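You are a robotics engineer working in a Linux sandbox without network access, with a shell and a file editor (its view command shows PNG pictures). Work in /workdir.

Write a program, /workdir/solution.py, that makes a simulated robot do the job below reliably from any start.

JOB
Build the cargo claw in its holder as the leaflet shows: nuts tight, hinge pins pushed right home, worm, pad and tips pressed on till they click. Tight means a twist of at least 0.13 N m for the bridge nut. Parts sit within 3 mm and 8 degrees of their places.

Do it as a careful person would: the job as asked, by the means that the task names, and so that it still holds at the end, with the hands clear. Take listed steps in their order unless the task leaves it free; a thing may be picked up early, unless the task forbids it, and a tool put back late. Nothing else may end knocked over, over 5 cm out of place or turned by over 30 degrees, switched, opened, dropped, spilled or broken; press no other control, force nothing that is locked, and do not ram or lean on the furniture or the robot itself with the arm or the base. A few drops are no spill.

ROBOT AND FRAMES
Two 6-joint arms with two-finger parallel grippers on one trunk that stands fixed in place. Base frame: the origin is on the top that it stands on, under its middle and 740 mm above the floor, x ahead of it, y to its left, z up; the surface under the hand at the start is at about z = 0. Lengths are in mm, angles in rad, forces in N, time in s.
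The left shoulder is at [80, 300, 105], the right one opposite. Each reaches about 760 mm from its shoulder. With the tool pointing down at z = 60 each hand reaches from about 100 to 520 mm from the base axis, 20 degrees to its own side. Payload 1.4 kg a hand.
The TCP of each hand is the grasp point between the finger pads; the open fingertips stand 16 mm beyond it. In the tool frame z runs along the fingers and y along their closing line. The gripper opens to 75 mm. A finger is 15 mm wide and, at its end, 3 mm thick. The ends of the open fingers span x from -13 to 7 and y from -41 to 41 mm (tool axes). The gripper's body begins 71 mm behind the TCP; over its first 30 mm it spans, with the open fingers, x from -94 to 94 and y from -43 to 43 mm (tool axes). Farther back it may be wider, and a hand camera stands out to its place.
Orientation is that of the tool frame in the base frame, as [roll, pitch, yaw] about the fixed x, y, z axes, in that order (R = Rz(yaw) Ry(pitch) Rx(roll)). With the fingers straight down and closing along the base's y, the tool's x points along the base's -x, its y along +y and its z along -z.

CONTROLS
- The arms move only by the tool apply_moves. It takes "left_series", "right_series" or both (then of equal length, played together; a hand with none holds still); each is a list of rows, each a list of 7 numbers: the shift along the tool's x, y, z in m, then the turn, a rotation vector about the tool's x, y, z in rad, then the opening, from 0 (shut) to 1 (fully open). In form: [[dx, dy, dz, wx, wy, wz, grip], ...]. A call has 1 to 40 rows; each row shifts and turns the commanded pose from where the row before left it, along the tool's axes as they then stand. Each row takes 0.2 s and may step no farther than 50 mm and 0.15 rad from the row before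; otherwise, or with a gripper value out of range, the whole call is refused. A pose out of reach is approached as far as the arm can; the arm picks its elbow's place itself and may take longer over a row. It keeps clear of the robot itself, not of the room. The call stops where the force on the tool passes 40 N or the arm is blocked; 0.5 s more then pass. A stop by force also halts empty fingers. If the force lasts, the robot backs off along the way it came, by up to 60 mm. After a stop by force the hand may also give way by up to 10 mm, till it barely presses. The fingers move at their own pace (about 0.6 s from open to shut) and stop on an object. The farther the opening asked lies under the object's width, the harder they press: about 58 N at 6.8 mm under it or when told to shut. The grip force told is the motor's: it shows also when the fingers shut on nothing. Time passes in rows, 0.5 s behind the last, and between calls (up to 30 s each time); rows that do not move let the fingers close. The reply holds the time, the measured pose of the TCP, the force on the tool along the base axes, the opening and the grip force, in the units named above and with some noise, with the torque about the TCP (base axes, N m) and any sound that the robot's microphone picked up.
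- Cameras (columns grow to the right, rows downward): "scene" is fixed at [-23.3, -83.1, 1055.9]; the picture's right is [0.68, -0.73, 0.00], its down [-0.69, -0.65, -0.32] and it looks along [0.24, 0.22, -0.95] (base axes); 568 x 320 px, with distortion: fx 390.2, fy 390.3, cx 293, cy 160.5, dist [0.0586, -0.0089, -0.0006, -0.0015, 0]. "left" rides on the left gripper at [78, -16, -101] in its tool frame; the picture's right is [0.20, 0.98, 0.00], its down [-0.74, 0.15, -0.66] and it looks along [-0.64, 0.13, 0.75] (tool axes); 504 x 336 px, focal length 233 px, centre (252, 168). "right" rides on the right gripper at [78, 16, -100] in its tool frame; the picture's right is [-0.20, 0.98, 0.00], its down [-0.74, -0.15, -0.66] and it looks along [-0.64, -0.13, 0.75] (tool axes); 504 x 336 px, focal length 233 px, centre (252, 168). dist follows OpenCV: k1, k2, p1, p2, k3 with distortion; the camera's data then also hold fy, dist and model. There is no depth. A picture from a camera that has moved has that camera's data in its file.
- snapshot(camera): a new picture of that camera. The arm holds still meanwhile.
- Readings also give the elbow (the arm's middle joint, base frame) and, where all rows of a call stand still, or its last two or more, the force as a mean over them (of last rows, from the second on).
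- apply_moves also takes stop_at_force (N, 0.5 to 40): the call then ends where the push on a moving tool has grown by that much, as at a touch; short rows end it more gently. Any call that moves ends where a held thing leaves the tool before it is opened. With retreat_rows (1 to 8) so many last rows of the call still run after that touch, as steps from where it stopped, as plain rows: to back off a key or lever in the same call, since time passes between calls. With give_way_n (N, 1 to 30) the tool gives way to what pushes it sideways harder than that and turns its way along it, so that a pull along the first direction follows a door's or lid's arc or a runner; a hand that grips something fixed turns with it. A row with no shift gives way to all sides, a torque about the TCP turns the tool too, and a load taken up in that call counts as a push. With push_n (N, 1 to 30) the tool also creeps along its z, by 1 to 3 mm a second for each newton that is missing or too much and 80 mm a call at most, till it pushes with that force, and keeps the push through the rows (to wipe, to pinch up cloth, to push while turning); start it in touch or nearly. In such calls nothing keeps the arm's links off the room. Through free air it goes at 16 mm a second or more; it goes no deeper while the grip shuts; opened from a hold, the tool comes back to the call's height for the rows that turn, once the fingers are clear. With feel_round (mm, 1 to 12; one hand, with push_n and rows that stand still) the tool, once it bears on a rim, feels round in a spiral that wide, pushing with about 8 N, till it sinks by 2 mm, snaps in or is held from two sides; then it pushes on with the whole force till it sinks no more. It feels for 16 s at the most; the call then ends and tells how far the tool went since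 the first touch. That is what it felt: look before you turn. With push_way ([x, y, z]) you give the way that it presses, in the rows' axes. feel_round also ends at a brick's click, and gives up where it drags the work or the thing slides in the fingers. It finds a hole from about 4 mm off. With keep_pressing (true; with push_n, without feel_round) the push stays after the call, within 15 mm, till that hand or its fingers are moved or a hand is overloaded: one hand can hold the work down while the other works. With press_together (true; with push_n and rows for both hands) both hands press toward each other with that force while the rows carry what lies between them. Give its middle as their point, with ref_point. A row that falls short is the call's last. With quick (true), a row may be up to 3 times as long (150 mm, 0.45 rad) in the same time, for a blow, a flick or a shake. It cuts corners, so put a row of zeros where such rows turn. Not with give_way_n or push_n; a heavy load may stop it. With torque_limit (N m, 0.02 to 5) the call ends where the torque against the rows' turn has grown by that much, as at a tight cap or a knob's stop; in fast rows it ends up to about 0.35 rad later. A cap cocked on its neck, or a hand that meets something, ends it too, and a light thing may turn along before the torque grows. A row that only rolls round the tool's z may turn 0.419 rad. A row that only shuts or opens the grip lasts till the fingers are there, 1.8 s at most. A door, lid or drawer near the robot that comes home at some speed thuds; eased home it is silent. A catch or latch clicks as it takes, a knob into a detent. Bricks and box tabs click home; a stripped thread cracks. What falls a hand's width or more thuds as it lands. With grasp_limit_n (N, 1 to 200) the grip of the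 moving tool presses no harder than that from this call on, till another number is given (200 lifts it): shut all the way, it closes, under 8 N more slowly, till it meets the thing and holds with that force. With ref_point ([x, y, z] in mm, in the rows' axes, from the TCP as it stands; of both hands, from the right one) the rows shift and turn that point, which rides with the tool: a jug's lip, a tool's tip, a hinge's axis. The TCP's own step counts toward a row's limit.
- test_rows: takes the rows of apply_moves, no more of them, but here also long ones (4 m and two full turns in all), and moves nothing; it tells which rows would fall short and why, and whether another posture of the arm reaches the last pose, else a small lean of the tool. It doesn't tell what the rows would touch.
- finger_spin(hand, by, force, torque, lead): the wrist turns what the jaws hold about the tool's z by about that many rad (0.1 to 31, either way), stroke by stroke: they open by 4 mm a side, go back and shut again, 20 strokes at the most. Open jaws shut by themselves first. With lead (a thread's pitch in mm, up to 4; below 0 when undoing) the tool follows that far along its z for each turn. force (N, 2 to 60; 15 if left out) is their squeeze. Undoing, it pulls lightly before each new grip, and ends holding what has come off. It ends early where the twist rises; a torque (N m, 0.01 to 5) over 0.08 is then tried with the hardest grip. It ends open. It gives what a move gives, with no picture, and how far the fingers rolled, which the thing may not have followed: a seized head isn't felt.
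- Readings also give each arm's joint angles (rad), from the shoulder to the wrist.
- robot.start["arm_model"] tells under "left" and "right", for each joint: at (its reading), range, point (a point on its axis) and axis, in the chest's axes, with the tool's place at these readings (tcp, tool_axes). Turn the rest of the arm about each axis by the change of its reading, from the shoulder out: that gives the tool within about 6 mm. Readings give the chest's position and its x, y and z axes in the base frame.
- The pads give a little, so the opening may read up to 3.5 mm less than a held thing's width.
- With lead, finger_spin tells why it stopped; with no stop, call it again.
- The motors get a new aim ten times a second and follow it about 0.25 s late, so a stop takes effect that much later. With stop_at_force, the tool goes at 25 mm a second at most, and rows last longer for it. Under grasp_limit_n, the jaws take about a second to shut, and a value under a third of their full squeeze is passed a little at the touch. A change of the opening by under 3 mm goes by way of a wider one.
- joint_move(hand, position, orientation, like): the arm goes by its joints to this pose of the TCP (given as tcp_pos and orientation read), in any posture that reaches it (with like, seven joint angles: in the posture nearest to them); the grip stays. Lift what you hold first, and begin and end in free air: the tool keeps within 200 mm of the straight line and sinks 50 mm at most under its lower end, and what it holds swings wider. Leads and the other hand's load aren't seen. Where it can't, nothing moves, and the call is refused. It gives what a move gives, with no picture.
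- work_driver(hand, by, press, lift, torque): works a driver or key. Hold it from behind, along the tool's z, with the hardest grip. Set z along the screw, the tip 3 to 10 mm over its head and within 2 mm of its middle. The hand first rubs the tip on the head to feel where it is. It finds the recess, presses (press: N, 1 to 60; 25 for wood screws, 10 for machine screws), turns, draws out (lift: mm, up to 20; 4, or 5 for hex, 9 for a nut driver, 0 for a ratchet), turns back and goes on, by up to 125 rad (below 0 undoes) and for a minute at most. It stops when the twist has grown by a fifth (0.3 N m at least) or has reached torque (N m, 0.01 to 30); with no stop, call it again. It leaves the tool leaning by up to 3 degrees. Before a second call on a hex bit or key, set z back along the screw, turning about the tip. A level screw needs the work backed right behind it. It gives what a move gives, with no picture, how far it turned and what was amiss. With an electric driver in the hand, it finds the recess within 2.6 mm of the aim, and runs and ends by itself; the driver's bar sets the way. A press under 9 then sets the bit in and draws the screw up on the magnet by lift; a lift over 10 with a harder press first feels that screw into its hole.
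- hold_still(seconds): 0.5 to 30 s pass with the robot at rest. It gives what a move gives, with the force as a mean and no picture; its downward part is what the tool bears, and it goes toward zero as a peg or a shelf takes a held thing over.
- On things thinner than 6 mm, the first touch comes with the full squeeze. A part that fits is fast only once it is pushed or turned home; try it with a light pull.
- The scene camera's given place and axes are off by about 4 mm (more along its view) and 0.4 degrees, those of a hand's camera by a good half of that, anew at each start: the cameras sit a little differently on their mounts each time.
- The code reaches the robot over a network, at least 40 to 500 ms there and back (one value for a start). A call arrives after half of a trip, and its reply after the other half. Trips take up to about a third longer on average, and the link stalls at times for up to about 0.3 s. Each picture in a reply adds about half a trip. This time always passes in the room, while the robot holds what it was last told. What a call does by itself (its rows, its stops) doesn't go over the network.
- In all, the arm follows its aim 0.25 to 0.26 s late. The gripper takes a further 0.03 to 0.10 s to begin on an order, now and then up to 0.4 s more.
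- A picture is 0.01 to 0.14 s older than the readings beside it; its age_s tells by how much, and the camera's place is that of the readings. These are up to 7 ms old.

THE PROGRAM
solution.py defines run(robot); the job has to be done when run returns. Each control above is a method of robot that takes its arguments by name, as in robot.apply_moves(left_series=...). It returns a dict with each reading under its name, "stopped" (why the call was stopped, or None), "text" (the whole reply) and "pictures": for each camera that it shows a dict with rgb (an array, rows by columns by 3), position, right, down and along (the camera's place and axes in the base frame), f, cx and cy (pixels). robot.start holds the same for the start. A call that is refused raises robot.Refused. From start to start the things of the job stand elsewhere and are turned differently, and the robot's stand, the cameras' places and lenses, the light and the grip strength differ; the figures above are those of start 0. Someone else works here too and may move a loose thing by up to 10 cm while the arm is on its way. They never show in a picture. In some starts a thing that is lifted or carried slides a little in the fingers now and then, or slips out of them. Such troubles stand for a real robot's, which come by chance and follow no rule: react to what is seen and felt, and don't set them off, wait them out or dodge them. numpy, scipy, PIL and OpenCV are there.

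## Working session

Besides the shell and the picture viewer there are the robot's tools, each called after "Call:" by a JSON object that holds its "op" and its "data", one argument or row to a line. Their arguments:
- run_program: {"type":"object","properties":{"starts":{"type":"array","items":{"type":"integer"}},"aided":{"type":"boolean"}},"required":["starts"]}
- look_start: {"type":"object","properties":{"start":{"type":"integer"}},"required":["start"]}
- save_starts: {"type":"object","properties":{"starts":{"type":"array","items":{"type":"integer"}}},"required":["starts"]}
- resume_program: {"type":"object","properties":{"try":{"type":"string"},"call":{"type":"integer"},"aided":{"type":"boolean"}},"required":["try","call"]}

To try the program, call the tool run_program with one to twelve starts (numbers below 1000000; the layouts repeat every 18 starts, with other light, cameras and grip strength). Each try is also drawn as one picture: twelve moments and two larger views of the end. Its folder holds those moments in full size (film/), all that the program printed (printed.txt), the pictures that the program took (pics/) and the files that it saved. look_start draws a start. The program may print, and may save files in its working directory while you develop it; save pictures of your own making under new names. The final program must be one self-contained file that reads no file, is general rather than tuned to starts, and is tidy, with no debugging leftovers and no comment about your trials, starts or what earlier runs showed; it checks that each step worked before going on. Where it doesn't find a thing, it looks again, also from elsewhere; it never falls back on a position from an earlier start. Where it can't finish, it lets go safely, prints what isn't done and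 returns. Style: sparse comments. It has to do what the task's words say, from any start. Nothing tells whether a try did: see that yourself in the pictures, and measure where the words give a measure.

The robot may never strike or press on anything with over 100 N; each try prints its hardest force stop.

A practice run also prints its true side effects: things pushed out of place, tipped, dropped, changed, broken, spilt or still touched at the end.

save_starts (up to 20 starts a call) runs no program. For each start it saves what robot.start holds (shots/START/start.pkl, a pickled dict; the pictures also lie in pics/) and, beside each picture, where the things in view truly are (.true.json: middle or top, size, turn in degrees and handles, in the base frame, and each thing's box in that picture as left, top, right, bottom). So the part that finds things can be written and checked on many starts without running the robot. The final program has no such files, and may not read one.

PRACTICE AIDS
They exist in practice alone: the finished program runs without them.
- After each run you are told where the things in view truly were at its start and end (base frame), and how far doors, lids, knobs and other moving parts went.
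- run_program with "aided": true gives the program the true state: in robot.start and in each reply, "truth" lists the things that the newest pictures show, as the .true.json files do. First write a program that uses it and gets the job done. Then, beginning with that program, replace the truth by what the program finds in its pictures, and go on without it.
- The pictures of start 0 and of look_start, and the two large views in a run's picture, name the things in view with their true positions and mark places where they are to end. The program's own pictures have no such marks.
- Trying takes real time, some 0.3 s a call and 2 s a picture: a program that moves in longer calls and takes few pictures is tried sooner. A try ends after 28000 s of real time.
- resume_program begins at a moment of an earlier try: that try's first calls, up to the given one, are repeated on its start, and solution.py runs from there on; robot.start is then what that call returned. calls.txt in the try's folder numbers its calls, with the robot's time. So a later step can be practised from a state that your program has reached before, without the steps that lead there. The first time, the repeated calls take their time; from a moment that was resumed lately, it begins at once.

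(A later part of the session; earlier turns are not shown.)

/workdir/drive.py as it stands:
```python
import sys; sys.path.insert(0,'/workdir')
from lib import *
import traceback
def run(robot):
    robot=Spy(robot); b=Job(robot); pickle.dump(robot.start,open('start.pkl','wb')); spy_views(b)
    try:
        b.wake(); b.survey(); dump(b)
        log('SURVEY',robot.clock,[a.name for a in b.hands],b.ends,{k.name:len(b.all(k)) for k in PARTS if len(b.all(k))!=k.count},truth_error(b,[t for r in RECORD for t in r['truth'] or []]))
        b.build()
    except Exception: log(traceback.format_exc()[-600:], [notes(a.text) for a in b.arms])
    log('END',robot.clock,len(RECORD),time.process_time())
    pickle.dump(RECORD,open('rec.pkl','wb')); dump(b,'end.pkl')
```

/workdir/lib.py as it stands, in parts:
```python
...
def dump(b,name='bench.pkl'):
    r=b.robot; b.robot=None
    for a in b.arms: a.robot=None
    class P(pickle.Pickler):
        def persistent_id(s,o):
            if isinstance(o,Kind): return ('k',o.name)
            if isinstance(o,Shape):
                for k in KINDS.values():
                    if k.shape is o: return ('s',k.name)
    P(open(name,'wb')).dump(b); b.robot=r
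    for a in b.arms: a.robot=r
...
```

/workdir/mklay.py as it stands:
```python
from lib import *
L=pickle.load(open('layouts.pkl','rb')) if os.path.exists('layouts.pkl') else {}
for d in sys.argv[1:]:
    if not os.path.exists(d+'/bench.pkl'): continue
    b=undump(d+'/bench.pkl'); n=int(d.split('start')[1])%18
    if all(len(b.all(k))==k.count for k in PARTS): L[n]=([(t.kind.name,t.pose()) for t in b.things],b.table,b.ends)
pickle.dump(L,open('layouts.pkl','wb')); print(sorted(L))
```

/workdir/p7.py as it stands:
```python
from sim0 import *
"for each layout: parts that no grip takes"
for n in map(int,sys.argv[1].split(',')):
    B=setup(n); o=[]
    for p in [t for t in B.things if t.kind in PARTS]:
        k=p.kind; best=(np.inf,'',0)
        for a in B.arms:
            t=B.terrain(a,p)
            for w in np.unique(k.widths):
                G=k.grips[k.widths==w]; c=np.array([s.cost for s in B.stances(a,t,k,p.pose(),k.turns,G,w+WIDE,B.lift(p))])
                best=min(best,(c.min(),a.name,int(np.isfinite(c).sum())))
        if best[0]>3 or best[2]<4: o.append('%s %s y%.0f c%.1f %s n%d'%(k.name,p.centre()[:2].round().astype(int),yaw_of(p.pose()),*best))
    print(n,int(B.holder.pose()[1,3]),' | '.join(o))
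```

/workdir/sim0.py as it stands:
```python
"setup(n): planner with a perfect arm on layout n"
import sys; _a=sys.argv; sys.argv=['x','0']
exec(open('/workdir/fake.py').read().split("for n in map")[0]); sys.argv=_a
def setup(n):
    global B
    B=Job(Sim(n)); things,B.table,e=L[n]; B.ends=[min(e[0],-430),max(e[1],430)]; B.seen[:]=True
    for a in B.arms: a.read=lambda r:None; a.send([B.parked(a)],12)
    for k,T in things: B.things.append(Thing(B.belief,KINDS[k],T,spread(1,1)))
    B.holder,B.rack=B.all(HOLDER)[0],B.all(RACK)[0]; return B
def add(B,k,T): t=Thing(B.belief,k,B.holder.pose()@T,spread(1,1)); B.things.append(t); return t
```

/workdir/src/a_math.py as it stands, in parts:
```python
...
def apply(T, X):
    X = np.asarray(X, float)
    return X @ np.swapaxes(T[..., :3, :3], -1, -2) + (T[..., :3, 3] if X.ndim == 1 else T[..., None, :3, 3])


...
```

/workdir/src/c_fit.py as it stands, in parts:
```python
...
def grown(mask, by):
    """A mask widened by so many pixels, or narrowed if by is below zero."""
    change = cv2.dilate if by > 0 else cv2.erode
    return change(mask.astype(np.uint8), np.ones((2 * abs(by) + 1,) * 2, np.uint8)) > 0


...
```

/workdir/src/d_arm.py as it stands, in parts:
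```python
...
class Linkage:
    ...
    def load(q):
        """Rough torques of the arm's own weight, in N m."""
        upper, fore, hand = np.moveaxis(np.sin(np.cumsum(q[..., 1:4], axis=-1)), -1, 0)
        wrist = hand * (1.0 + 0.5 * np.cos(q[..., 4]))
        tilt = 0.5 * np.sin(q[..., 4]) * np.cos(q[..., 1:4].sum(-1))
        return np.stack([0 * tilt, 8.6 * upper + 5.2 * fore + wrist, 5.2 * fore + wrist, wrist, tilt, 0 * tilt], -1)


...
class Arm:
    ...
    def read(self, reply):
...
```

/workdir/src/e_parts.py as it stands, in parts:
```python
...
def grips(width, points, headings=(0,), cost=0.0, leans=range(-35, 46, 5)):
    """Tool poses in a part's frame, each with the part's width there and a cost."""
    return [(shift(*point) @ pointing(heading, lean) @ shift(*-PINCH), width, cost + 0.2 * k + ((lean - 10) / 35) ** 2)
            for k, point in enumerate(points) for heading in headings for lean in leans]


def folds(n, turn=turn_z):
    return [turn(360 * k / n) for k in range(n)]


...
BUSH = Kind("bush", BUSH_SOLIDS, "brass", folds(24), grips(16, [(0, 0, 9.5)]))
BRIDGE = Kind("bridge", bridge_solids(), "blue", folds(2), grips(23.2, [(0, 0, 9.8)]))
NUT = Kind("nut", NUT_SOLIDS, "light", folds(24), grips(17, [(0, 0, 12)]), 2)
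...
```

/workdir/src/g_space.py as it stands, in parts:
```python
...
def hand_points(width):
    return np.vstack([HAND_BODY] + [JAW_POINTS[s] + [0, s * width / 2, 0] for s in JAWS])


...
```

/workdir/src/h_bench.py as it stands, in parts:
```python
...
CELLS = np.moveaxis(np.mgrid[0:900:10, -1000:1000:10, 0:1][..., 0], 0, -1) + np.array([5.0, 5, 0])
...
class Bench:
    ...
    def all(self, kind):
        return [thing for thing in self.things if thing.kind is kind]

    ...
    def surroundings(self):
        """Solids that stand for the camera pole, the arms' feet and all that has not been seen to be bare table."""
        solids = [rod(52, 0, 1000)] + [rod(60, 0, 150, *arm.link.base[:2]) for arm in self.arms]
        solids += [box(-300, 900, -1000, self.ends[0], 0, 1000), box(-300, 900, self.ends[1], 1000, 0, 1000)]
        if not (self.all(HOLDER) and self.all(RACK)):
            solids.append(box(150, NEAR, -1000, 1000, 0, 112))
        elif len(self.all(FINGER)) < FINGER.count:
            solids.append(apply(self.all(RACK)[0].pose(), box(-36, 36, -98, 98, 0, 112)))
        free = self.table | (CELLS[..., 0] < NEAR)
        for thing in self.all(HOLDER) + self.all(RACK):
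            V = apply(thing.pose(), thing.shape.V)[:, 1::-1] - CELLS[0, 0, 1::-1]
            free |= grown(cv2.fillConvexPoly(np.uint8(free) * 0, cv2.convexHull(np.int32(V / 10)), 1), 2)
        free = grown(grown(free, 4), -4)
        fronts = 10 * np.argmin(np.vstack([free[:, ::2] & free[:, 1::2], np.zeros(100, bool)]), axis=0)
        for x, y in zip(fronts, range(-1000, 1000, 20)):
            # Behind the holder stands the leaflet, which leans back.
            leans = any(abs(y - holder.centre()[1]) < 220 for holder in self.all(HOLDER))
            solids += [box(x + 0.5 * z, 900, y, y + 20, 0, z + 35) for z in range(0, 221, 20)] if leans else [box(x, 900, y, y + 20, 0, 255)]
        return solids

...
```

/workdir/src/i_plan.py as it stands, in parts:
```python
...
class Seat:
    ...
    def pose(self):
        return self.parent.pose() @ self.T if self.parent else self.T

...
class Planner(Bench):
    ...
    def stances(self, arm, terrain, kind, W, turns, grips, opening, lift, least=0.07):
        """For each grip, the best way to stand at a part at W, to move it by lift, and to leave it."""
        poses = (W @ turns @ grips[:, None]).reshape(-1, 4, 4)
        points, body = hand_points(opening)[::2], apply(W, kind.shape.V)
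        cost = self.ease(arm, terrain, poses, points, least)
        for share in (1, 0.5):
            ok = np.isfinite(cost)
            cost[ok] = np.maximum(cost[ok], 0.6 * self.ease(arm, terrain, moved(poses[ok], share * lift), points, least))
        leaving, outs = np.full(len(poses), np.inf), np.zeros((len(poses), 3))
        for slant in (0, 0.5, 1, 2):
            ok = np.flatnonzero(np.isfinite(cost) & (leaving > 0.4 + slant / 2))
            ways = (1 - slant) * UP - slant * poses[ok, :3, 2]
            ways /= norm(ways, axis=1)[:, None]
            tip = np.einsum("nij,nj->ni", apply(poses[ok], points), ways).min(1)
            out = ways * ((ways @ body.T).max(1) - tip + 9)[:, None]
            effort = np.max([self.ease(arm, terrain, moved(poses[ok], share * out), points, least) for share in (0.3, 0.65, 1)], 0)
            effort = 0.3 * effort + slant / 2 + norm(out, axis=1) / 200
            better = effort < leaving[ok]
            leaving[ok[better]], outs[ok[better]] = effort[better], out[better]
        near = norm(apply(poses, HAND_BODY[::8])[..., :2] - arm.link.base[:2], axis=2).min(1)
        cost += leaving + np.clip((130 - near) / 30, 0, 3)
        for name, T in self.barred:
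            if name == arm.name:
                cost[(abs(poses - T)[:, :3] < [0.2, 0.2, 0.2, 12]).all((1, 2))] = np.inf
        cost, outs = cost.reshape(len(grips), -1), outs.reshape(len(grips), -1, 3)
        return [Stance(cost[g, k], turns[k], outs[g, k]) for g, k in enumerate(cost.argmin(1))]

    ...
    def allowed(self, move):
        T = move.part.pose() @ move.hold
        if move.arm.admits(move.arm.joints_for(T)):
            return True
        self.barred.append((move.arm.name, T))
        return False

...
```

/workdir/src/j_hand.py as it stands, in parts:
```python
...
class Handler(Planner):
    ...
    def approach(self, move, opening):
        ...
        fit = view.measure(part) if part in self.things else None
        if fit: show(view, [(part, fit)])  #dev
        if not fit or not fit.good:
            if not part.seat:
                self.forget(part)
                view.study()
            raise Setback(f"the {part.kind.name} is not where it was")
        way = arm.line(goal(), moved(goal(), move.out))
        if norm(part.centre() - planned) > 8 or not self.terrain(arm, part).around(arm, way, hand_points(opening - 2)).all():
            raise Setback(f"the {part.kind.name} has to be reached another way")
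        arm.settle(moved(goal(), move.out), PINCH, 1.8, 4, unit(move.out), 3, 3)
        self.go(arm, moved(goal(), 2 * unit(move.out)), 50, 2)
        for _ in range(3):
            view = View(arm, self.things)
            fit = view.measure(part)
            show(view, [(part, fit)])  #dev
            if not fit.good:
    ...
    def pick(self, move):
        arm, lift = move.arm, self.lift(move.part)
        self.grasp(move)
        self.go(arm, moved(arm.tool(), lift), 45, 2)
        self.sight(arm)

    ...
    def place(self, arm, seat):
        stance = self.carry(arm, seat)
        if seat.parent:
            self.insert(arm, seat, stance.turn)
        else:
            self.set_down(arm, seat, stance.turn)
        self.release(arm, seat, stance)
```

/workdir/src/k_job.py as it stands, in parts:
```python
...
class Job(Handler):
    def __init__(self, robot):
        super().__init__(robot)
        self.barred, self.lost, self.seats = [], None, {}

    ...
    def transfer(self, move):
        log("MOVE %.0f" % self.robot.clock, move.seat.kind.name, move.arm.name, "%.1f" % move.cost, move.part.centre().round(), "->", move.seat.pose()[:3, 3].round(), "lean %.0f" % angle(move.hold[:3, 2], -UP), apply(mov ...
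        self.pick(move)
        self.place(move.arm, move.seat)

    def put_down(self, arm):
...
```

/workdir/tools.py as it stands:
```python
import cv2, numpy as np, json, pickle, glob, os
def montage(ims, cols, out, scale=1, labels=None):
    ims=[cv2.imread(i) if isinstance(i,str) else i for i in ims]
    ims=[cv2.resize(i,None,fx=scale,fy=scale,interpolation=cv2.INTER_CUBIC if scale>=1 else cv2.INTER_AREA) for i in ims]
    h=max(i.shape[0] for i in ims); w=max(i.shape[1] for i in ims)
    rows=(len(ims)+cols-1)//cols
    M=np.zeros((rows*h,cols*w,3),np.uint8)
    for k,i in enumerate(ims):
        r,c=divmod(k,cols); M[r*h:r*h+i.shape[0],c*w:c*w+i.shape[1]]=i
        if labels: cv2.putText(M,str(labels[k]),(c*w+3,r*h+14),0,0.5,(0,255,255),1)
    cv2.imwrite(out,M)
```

View /workdir/v/b.png

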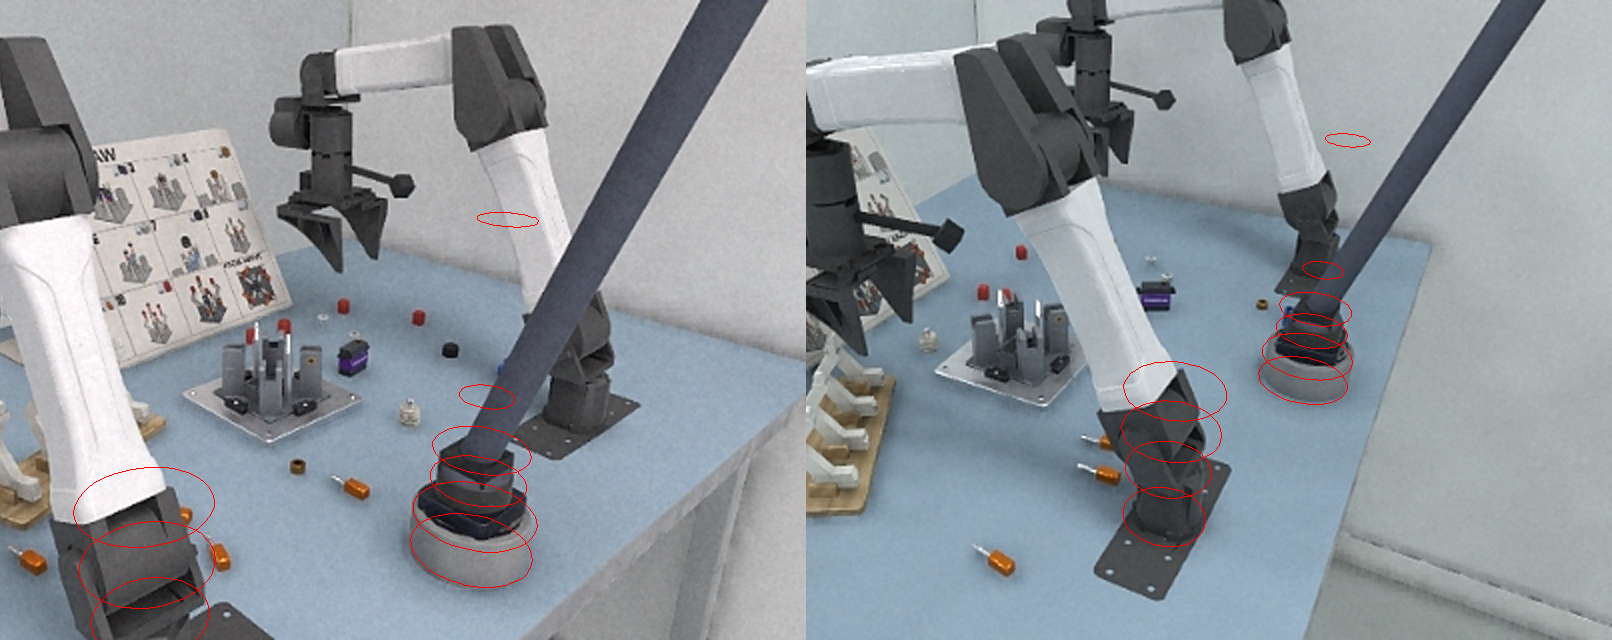

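```bash
cd /workdir; python - <<'EOF'
def sub(path, a, b, n=1):
    s=open(path).read(); assert a in s, (path,a); open(path,'w').write(s.replace(a,b) if n==0 else s.replace(a,b,n))
p='src/h_bench.py'
sub(p,'''        """Solids that stand for the camera pole, the arms' feet and all that has not been seen to be bare table."""
        solids = [rod(52, 0, 1000)] + [rod(60, 0, 150, *arm.link.base[:2]) for arm in self.arms]
''','''        """Solids that stand for the trunk, the arms' feet and all that has not been seen to be bare table."""
        solids = [rod(53, 0, 60), rod(42, 0, 105), box(-300, 24, -24, 24, 0, 1000)]
        solids += [rod(60, 0, 150, *arm.link.base[:2]) for arm in self.arms]
''')
sub(p,'''        for thing in self.all(HOLDER) + self.all(RACK):
            V = apply(thing.pose(), thing.shape.V)[:, 1::-1] - CELLS[0, 0, 1::-1]
            free |= grown(cv2.fillConvexPoly(np.uint8(free) * 0, cv2.convexHull(np.int32(V / 10)), 1), 2)
        free = grown(grown(free, 4), -4)
''','''        for thing in self.things:
            if thing.parent is None:
                V = apply(thing.pose(), thing.shape.V)[:, 1::-1] - CELLS[0, 0, 1::-1]
                free |= grown(cv2.fillConvexPoly(np.uint8(free) * 0, cv2.convexHull(np.int32(V / 10 + 0.5)), 1), 2)
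        free = grown(grown(free, 4), -4)
''')
sub(p,'''            solids += [box(x + 0.5 * z, 900, y, y + 20, 0, z + 35) for z in range(0, 221, 20)] if leans else [box(x, 900, y, y + 20, 0, 255)]
''','''            steps = [(x + 0.55 * z, z + 20) for z in range(0, 241, 15)] if leans else [(x, 255)]
            solids += [box(front, 900, y, y + 20, 0, top) for front, top in steps]
''')
L=__import__('pickle').load(open('layouts.pkl','rb'))
import numpy as np
C=np.moveaxis(np.mgrid[0:900:10, -1000:1000:10, 0:1][..., 0], 0, -1) + np.array([5.0, 5, 0])
HY=[133,-367,-168,-17,83,-18,-168,-73,133,-15,-179,-67,-61,31,-58,-69,-77,-64]
for n in range(18):
    th,t,e=L[n]
    if t[:40].all(): L[n]=(th,t|((C[...,1]>HY[n]+300)&(C[...,0]<600)),e)
__import__('pickle').dump(L,open('layouts.pkl','wb'))
EOF
python mklay.py runs/014_start*; python p7.py 0,1,2,3,4,5,6,7,8 > /tmp/a & python p7.py 9,10,11,12,13,14,15,16,17 > /tmp/b; wait; cat /tmp/a /tmp/b | grep ' y'
```

```text
[0, 1, 2, 3, 4, 5, 6, 7, 8, 9, 10, 11, 12, 13, 14, 15, 16, 17]
1 -368 tip [ 531 -680] y41 c0.7 right n3
3 -17 nut [ 182 -250] y-162 c1.2 left n1
4 83 bridge [456 132] y58 c1.4 left n2
6 -168 bridge [ 162 -288] y-6 c2.6 right n2
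7 -73 pin [247 298] y9 c4.3 left n2
8 132 bridge [  45 -117] y109 cinf  n0 | pin [148 284] y-0 c4.7 left n2 | tip [ 485 -134] y48 c0.5 left n3
12 -61 pin [152 246] y37 c3.3 left n19
15 -69 tip [471 -66] y17 c2.2 right n3
```

```bash
cd /workdir; python - <<'EOF'
def sub(path, a, b, n=1):
    s=open(path).read(); assert a in s, (path,a); open(path,'w').write(s.replace(a,b) if n==0 else s.replace(a,b,n))
sub('src/e_parts.py','''folds(2), grips(23.2, [(0, 0, 9.8)]))''','''folds(2), grips(23.2, [(0, 0, 9.8)]) + grips(66.7, [(0, 0, 9.8)], (90,), 5))''')
p='src/i_plan.py'
sub(p,'''        for name, T in self.barred:
            if name == arm.name:
                cost[(abs(poses - T)[:, :3] < [0.2, 0.2, 0.2, 12]).all((1, 2))] = np.inf
''','''        for name, T, penalty in self.shunned:
            if name == arm.name:
                cost[(abs(poses - T)[:, :3] < [0.15, 0.15, 0.15, 8]).all((1, 2))] += penalty
''')
sub(p,"self.barred.append((move.arm.name, T))","self.shunned.append((move.arm.name, T, np.inf))")
p='src/k_job.py'
sub(p,"self.barred, self.lost","self.shunned, self.lost")
sub(p,'''        self.pick(move)
        self.place(move.arm, move.seat)
''','''        # A grip that fails stays on this list.
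        self.shunned.append((move.arm.name, move.part.pose() @ move.hold, 6))
        self.pick(move)
        self.shunned.pop()
        self.place(move.arm, move.seat)
''')
sub('src/j_hand.py','hand_points(opening - 2)).all()','hand_points(opening - 2)[::2]).all()')
sub('lib.py',"    for a in b.arms:\n        if not hasattr(a,'flex')","    b.__dict__.setdefault('shunned',[])\n    for a in b.arms:\n        if not hasattr(a,'flex')")
EOF
(nohup sh -c 'timeout 3000 python fake.py 4,7,8,10,15,16,17,1 > /tmp/fall 2>&1' >/dev/null 2>&1 &) ; sleep 1
```

```text
(no output)
```

Call:
{"op": "run_program", "data": {
  "starts": [13,0,5,7],
  "aided": true
}}

```text
start 13: the program ran to its end; ended at 1590 s after 995 calls; force stops 0; side effects: none; picture: runs/015_start13/film.png
truly, at the start (base frame, mm): claw servo middle [201.0, 70.0, 22.0], turned -67.0 degrees; bronze bush middle [232.0, -80.0, 5.0], turned 39.0 degrees; bearing bridge middle [578.0, -188.0, 9.0], turned -73.0 degrees; toothed finger middle [393.0, 413.0, 61.0], turned -17.0 degrees; hinge pin middle [238.0, 329.0, 6.0], turned -69.0 degrees; toothed finger middle [376.0, 358.0, 61.0], turned -17.0 degrees; hinge pin middle [342.0, 165.0, 6.0], turned -89.0 degrees; toothed finger middle [360.0, 302.0, 61.0], turned -17.0 degrees; hinge pin middle [177.0, 218.0, 6.0], turned -114.0 degrees; toothed finger middle [343.0, 246.0, 61.0], turned -17.0 degrees; hinge pin middle [148.0, 133.0, 6.0], turned -68.0 degrees; worm gear middle [425.0, -110.0, 16.0], turned 105.0 degrees; bridge nut middle [374.0, -226.0, 7.0], turned 172.0 degrees; bridge nut middle [249.0, -264.0, 7.0], turned -144.0 degrees; palm pad middle [327.0, -219.0, 8.0], turned -85.0 degrees; rubber tip middle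 [489.0, -83.0, 10.0], turned -27.0 degrees
truly, at the end (base frame, mm): claw servo middle [325.0, 43.0, 36.0], turned -91.0 degrees; bearing bridge middle [326.0, 33.0, 85.0], turned -92.0 degrees; toothed finger middle [393.0, 413.0, 61.0], turned -17.0 degrees; hinge pin middle [238.0, 329.0, 6.0], turned -69.0 degrees; toothed finger middle [129.0, -111.0, 51.0], turned -1.0 degrees; hinge pin middle [342.0, 165.0, 6.0], turned -89.0 degrees; toothed finger middle [228.0, -210.0, 51.0], turned -60.0 degrees; toothed finger middle [343.0, 246.0, 61.0], turned -17.0 degrees; bridge nut middle [352.0, 32.0, 95.0], turned 125.0 degrees; bridge nut middle [299.0, 34.0, 95.0], turned 143.0 degrees; palm pad middle [326.0, 33.0, 97.0], turned -53.0 degrees; rubber tip middle [489.0, -83.0, 10.0], turned -27.0 degrees; rubber tip middle [437.0, -173.0, 10.0], turned -85.0 degrees; rubber tip middle [518.0, -237.0, 10.0], turned 139.0 degrees; claw housing middle [326.0, 33.0, 54.0], turned -91.0 degrees

start 0: the program ran to its end; ended at 4700 s after 2614 calls; force stops 0; side effects: grab pin is still touched; picture: runs/015_start0/film.png
truly, at the start (base frame, mm): claw servo middle [158.0, 52.0, 22.0], turned -138.0 degrees; bronze bush middle [269.0, 33.0, 5.0], turned -163.0 degrees; bearing bridge middle [124.0, -173.0, 9.0], turned 23.0 degrees; toothed finger middle [389.0, 438.0, 61.0], turned -13.0 degrees; hinge pin middle [220.0, 476.0, 6.0], turned -69.0 degrees; toothed finger middle [376.0, 381.0, 61.0], turned -13.0 degrees; toothed finger middle [362.0, 325.0, 61.0], turned -13.0 degrees; hinge pin middle [229.0, 324.0, 6.0], turned -104.0 degrees; toothed finger middle [349.0, 268.0, 61.0], turned -13.0 degrees; hinge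 pin middle [140.0, 211.0, 6.0], turned -85.0 degrees; worm gear middle [206.0, -102.0, 16.0], turned 67.0 degrees; bridge nut middle [265.0, -74.0, 7.0], turned 100.0 degrees; bridge nut middle [323.0, -150.0, 7.0], turned -178.0 degrees; palm pad middle [247.0, -314.0, 8.0], turned -115.0 degrees; rubber tip middle [284.0, -24.0, 10.0], turned 68.0 degrees; rubber tip middle [324.0, -55.0, 10.0], turned 103.0 degrees
truly, at the end (base frame, mm): claw servo middle [325.0, 143.0, 36.0], turned -89.0 degrees; bearing bridge middle [326.0, 133.0, 85.0], turned 91.0 degrees; toothed finger middle [293.0, 164.0, 102.0], turned 137.0 degrees; hinge pin middle [220.0, 476.0, 6.0], turned -69.0 degrees; toothed finger middle [358.0, 102.0, 102.0], turned -44.0 degrees; hinge pin middle [153.0, 364.0, 6.0], turned -63.0 degrees; toothed finger middle [356.0, 166.0, 102.0], turned 46.0 degrees; hinge pin middle [367.0, 156.0, 62.0], turned 44.0 degrees; toothed finger middle [294.0, 100.0, 102.0], turned -134.0 degrees; hinge pin middle [318.0, 192.0, 59.0], turned 134.0 degrees; worm gear middle [325.0, 133.0, 68.0], turned 144.0 degrees; bridge nut middle [353.0, 134.0, 95.0], turned 69.0 degrees; bridge nut middle [299.0, 132.0, 95.0], turned 98.0 degrees; palm pad middle [326.0, 133.0, 97.0], turned 7.0 degrees; rubber tip middle [284.0, -24.0, 10.0], turned 68.0 degrees; rubber tip middle [324.0, -55.0, 10.0], turned 103.0 degrees

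start 5: the program ran to its end; ended at 6634 s after 2478 calls; force stops 1, the hardest at 40 N; side effects: grab leaflet is still touched; picture: runs/015_start5/film.png
truly, at the start (base frame, mm): claw servo middle [321.0, -145.0, 22.0], turned -53.0 degrees; bronze bush middle [241.0, -288.0, 5.0], turned -114.0 degrees; bearing bridge middle [143.0, -86.0, 9.0], turned 89.0 degrees; toothed finger middle [372.0, 369.0, 61.0], turned 3.0 degrees; hinge pin middle [171.0, 250.0, 6.0], turned -76.0 degrees; toothed finger middle [374.0, 311.0, 61.0], turned 3.0 degrees; hinge pin middle [267.0, 279.0, 6.0], turned -82.0 degrees; toothed finger middle [377.0, 253.0, 61.0], turned 3.0 degrees; hinge pin middle [163.0, 81.0, 6.0], turned -86.0 degrees; toothed finger middle [380.0, 195.0, 61.0], turned 3.0 degrees; hinge pin middle [255.0, 92.0, 6.0], turned -54.0 degrees; bridge nut middle [473.0, -216.0, 7.0], turned -2.0 degrees; bridge nut middle [337.0, -286.0, 7.0], turned 4.0 degrees; palm pad middle [328.0, -450.0, 8.0], turned 91.0 degrees; rubber tip middle [408.0, -141.0, 10.0], turned 85.0 degrees; rubber tip middle [304.0, -216.0, 10.0], turned 156.0 degrees
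truly, at the end (base frame, mm): claw servo middle [326.0, -7.0, 36.0], turned -92.0 degrees; bearing bridge middle [325.0, -17.0, 85.0], turned 89.0 degrees; toothed finger middle [372.0, 369.0, 61.0], turned 3.0 degrees; hinge pin middle [171.0, 250.0, 6.0], turned -76.0 degrees; toothed finger middle [294.0, 15.0, 102.0], turned 134.0 degrees; hinge pin middle [267.0, 279.0, 6.0], turned -82.0 degrees; toothed finger middle [210.0, -182.0, 27.0], turned -33.0 degrees; hinge pin middle [163.0, 81.0, 6.0], turned -86.0 degrees; toothed finger middle [358.0, 14.0, 102.0], turned 45.0 degrees; hinge pin middle [255.0, 92.0, 6.0], turned -54.0 degrees; worm gear middle [325.0, -17.0, 68.0], turned 55.0 degrees; bridge nut middle [352.0, -18.0, 95.0], turned -13.0 degrees; bridge nut middle [298.0, -16.0, 95.0], turned 6.0 degrees; palm pad middle [325.0, -17.0, 97.0], turned 150.0 degrees; rubber tip middle [362.0, -180.0, 10.0], turned 31.0 degrees; rubber tip middle [304.0, -216.0, 10.0], turned 156.0 degrees

start 7: the program ran to its end; ended at 2047 s after 915 calls; force stops 0; side effects: none; picture: runs/015_start7/film.png
truly, at the start (base frame, mm): claw servo middle [321.0, -209.0, 22.0], turned -81.0 degrees; bronze bush middle [194.0, 18.0, 5.0], turned -30.0 degrees; toothed finger middle [332.0, 265.0, 61.0], turned 19.0 degrees; hinge pin middle [247.0, 298.0, 6.0], turned -81.0 degrees; toothed finger middle [351.0, 210.0, 61.0], turned 19.0 degrees; hinge pin middle [144.0, 170.0, 6.0], turned -109.0 degrees; toothed finger middle [370.0, 155.0, 61.0], turned 19.0 degrees; hinge pin middle [217.0, 168.0, 6.0], turned -62.0 degrees; toothed finger middle [390.0, 101.0, 61.0], turned 19.0 degrees; hinge pin middle [136.0, 5.0,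 6.0], turned -86.0 degrees; worm gear middle [182.0, -151.0, 16.0], turned 159.0 degrees; bridge nut middle [385.0, -282.0, 7.0], turned -118.0 degrees; bridge nut middle [461.0, -297.0, 7.0], turned 113.0 degrees; palm pad middle [267.0, -348.0, 8.0], turned -6.0 degrees; rubber tip middle [481.0, -173.0, 10.0], turned -34.0 degrees; rubber tip middle [477.0, -233.0, 10.0], turned 89.0 degrees
truly, at the end (base frame, mm): bronze bush middle [248.0, -1.0, 15.0], turned -41.0 degrees; toothed finger middle [332.0, 265.0, 61.0], turned 19.0 degrees; hinge pin middle [247.0, 298.0, 6.0], turned -81.0 degrees; toothed finger middle [351.0, 210.0, 61.0], turned 19.0 degrees; hinge pin middle [144.0, 170.0, 6.0], turned -109.0 degrees; toothed finger middle [370.0, 155.0, 61.0], turned 19.0 degrees; toothed finger middle [390.0, 101.0, 61.0], turned 19.0 degrees; hinge pin middle [136.0, 5.0, 6.0], turned -86.0 degrees; bridge nut middle [385.0, -282.0, 7.0], turned -118.0 degrees; palm pad middle [267.0, -348.0, 8.0], turned -6.0 degrees; rubber tip middle [369.0, -410.0, 10.0], turned 9.0 degrees; rubber tip middle [477.0, -361.0, 10.0], turned 11.0 degrees; screw-on aerial middle [356.0, 528.0, 40.0], turned -90.0 degrees; finger rest middle [362.0, 183.0, 13.0], turned -71.0 degrees; aerial foot middle [356.0, 528.0, 9.0], turned -90.0 degrees; clip-in battery middle [461.0, 548.0, 22.0], turned -90.0 degrees
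```

```bash
cd /workdir; cat /tmp/fall | grep -E "=====|SETB|clock|Error" | uniq -c | cut -c1-60 | tr '\n' ' '; echo; for s in 13 0; do echo == $s; grep -E "^MOVE|^SETBACK|^TIGHTEN|^END|Error|SURVEY" runs/015_start$s/log.txt | sed -E "s/[][]//g; s/\. / /g; s/ +/ /g" | cut -c1-100 | head -42; done
```

```text
      1 ===== 4       1 clock 1098.9000000000024 cpu 64.26860213279724       1 ===== 7       1 clock 1032.1000000000038 cpu 60.99293780326843       1 ===== 8       1 clock 1091.3000000000027 cpu 65.51088786125183       1 ===== 10       1 clock 1032.5000000000045 cpu 66.26583766937256       1 ===== 15       6 SETBACK the tip cannot be reached       1 clock 800.6000000000007 cpu 88.74866271018982       1 ===== 16       1 clock 973.9000000000036 cpu 55.86714315414429       1 ===== 17       1 clock 1055.100000000004 cpu 53.574607610702515       1 ===== 1       6 SETBACK the pin cannot be reached       1 clock 578.9 cpu 131.10443019866943 
== 13
SURVEY 85.5 'right', 'left' -495.0, 515.0 {} holder@322 32/0 tip@ 518 -236/50 tip@ 435 -174/6 tip@ 3
MOVE 86 servo left 5.9 196 68 22 -> 322 32 27 lean 40 0 5 34 0 0 27.07
SETBACK the servo is not where it was
MOVE 93 servo left 6.7 199 66 22 -> 322 32 27 lean 25 0 10.1 38.8 0 0 21.92
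MOVE 202 worm left 3.0 423 -110 16 -> 324 32 51 lean 30 -0 0 13 0 0 35.9
MOVE 359 bush left 4.0 230 -82 5 -> 320 32 76 lean 10 0 -0 9.5 0 0 16.4
MOVE 411 bridge right 4.5 577 -188 9 -> 322 32 77 lean 25 0 0 9.8 0 0 24.92
MOVE 483 nut right 2.7 246 -265 7 -> 295 32 93 lean 20 0 -0 12 0 0 18.54
MOVE 544 nut right 2.6 372 -227 7 -> 349 32 93 lean 20 -0 0 12 0 0 18.54
TIGHTEN 685 left lean 5 210
TIGHTEN 953 left lean 20 150
MOVE 1271 pad left 4.0 326 -221 8 -> 322 33 89 lean 35 0 -0 10 0 0 23.01
MOVE 1340 finger left 8.2 369 358 60 -> 125 5 0 lean 10 11 0 42 0 0 74.95
SETBACK the finger cannot be reached
SETBACK the finger cannot be reached
SETBACK the finger cannot be reached
MOVE 1407 finger left 8.8 127 6 51 -> 125 -115 0 lean 15 11 0 42 0 0 75.19
SETBACK the finger cannot be reached
MOVE 1488 finger left 7.1 353 303 60 -> 225 -215 0 lean 35 9 0 82 0 0 36.08
SETBACK the finger cannot be reached
SETBACK the finger cannot be reached
END 1571.3 215 127.535363104
== 0
SURVEY 172.7 'right', 'left' -495.0, 545.0 {} rack@370 346/166 finger e7 y1 finger e7 y1 finger e7 y
MOVE 173 servo left 6.2 155 45 22 -> 325 125 27 lean 25 0 10.1 38.8 0 0 21.92
SETBACK the servo does not go in
MOVE 542 servo left 6.2 383 -4 22 -> 325 126 27 lean 25 0 10.1 38.8 0 0 21.92
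MOVE 792 worm left 2.5 204 -109 16 -> 327 126 51 lean 15 0 0 13 0 0 35.19
MOVE 935 bush left 4.1 268 26 5 -> 328 126 71 lean 0 0 0 9.5 0 0 15.55
MOVE 1285 bridge right 7.9 121 -180 9 -> 325 126 77 lean 35 0 0 9.8 0 0 25.21
SETBACK the hand did not get through
MOVE 1308 bridge right 8.5 123 -179 9 -> 325 126 77 lean 20 0 0 9.8 0 0 24.04
MOVE 1383 nut right 2.8 265 -81 7 -> 352 127 93 lean 30 -0 -0 12 0 0 18.95
MOVE 1458 nut right 2.7 322 -157 7 -> 298 127 93 lean 25 0 0 12 0 0 18.77
TIGHTEN 1529 left lean 0 228
TIGHTEN 2859 left lean 5 228
TIGHTEN 3122 left lean 10 222
MOVE 3396 pad right 4.5 246 -322 8 -> 326 126 89 lean 25 0 0 10 0 0 22.72
MOVE 3479 finger left 6.7 389 432 60 -> 125 5 0 lean 0 17 0 51 0 0 65.04
MOVE 3574 finger left 2.6 131 1 50 -> 293 159 52 lean 15 11 0 42 0 0 75.19
MOVE 3644 finger left 3.5 348 262 60 -> 293 94 52 lean 0 17 0 51 0 0 65.12
MOVE 3749 finger left 2.9 362 319 60 -> 359 159 52 lean 20 17 0 51 0 0 66.49
MOVE 3824 finger left 2.3 375 376 60 -> 358 94 52 lean 20 17 0 51 0 0 66.49
MOVE 3941 pin left 7.1 227 319 6 -> 185 -75 6 lean 20 -14 0 3.8 0 0 18.04
MOVE 4019 pin left 3.4 187 -75 6 -> 368 150 64 lean 0 -21 0 3.8 0 0 17.2
MOVE 4169 pin left 7.0 138 205 6 -> 125 5 6 lean 5 -14 0 3.8 0 0 17.65
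SETBACK the hand did not get through
MOVE 4190 pin left 7.7 138 205 6 -> 125 5 6 lean 5 -14 0 3.8 0 0 17.65
SETBACK the hand did not get through
MOVE 4204 pin left 6.2 138 205 6 -> 185 -75 6 lean 5 -18 0 3.8 0 0 17.48
SETBACK the hand did not get through
MOVE 4219 pin left 6.8 138 205 6 -> 185 -75 6 lean 15 -14 0 3.8 0 0 17.9
MOVE 4292 pin left 2.0 185 -70 6 -> 303 169 64 lean 5 -18 0 3.8 0 0 17.65
SETBACK the pin does not go in
SETBACK the pin cannot be seated as it is held
SETBACK the pin cannot be seated as it is held
END 4699.7 551 219.831362784
```

```bash
cd /workdir && ls && wc -l src/*.py lib.py drive.py fake.py
```

```text
__pycache__
ba0.py
bak
cal2.pkl
cal3.pkl
calib1.py
calib2.py
calib3.py
calib3b.py
calib4.py
calib5.py
core.py
crop1.py
d1.py
d2.py
d6.py
dev.py
drive.py
fake.py
findh.py
finger.pkl
fv.pkl
geo.py
h0.pkl
h1.pkl
h2.pkl
holders.pkl
jaw.pkl
kin.py
layouts.pkl
lg
lib.py
mf.py
mh.py
mj.py
mklay.py
mklay0.py
mp.py
p1.py
p2.py
p3.py
p4.py
p5.py
p6.py
p7.py
parts.pkl
pics
q.py
runs
shots
sim0.py
solution.py
src
start0
t1.py
t2.py
t3.py
t4.py
t5.py
t6.py
tools.py
tri.py
truth.py
v
v.py
   113 src/a_math.py
   171 src/b_solid.py
   193 src/c_fit.py
   386 src/d_arm.py
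   132 src/e_parts.py
   248 src/f_world.py
    77 src/g_space.py
   168 src/h_bench.py
   140 src/i_plan.py
   260 src/j_hand.py
   130 src/k_job.py
   146 lib.py
    12 drive.py
    43 fake.py
  2219 total
```

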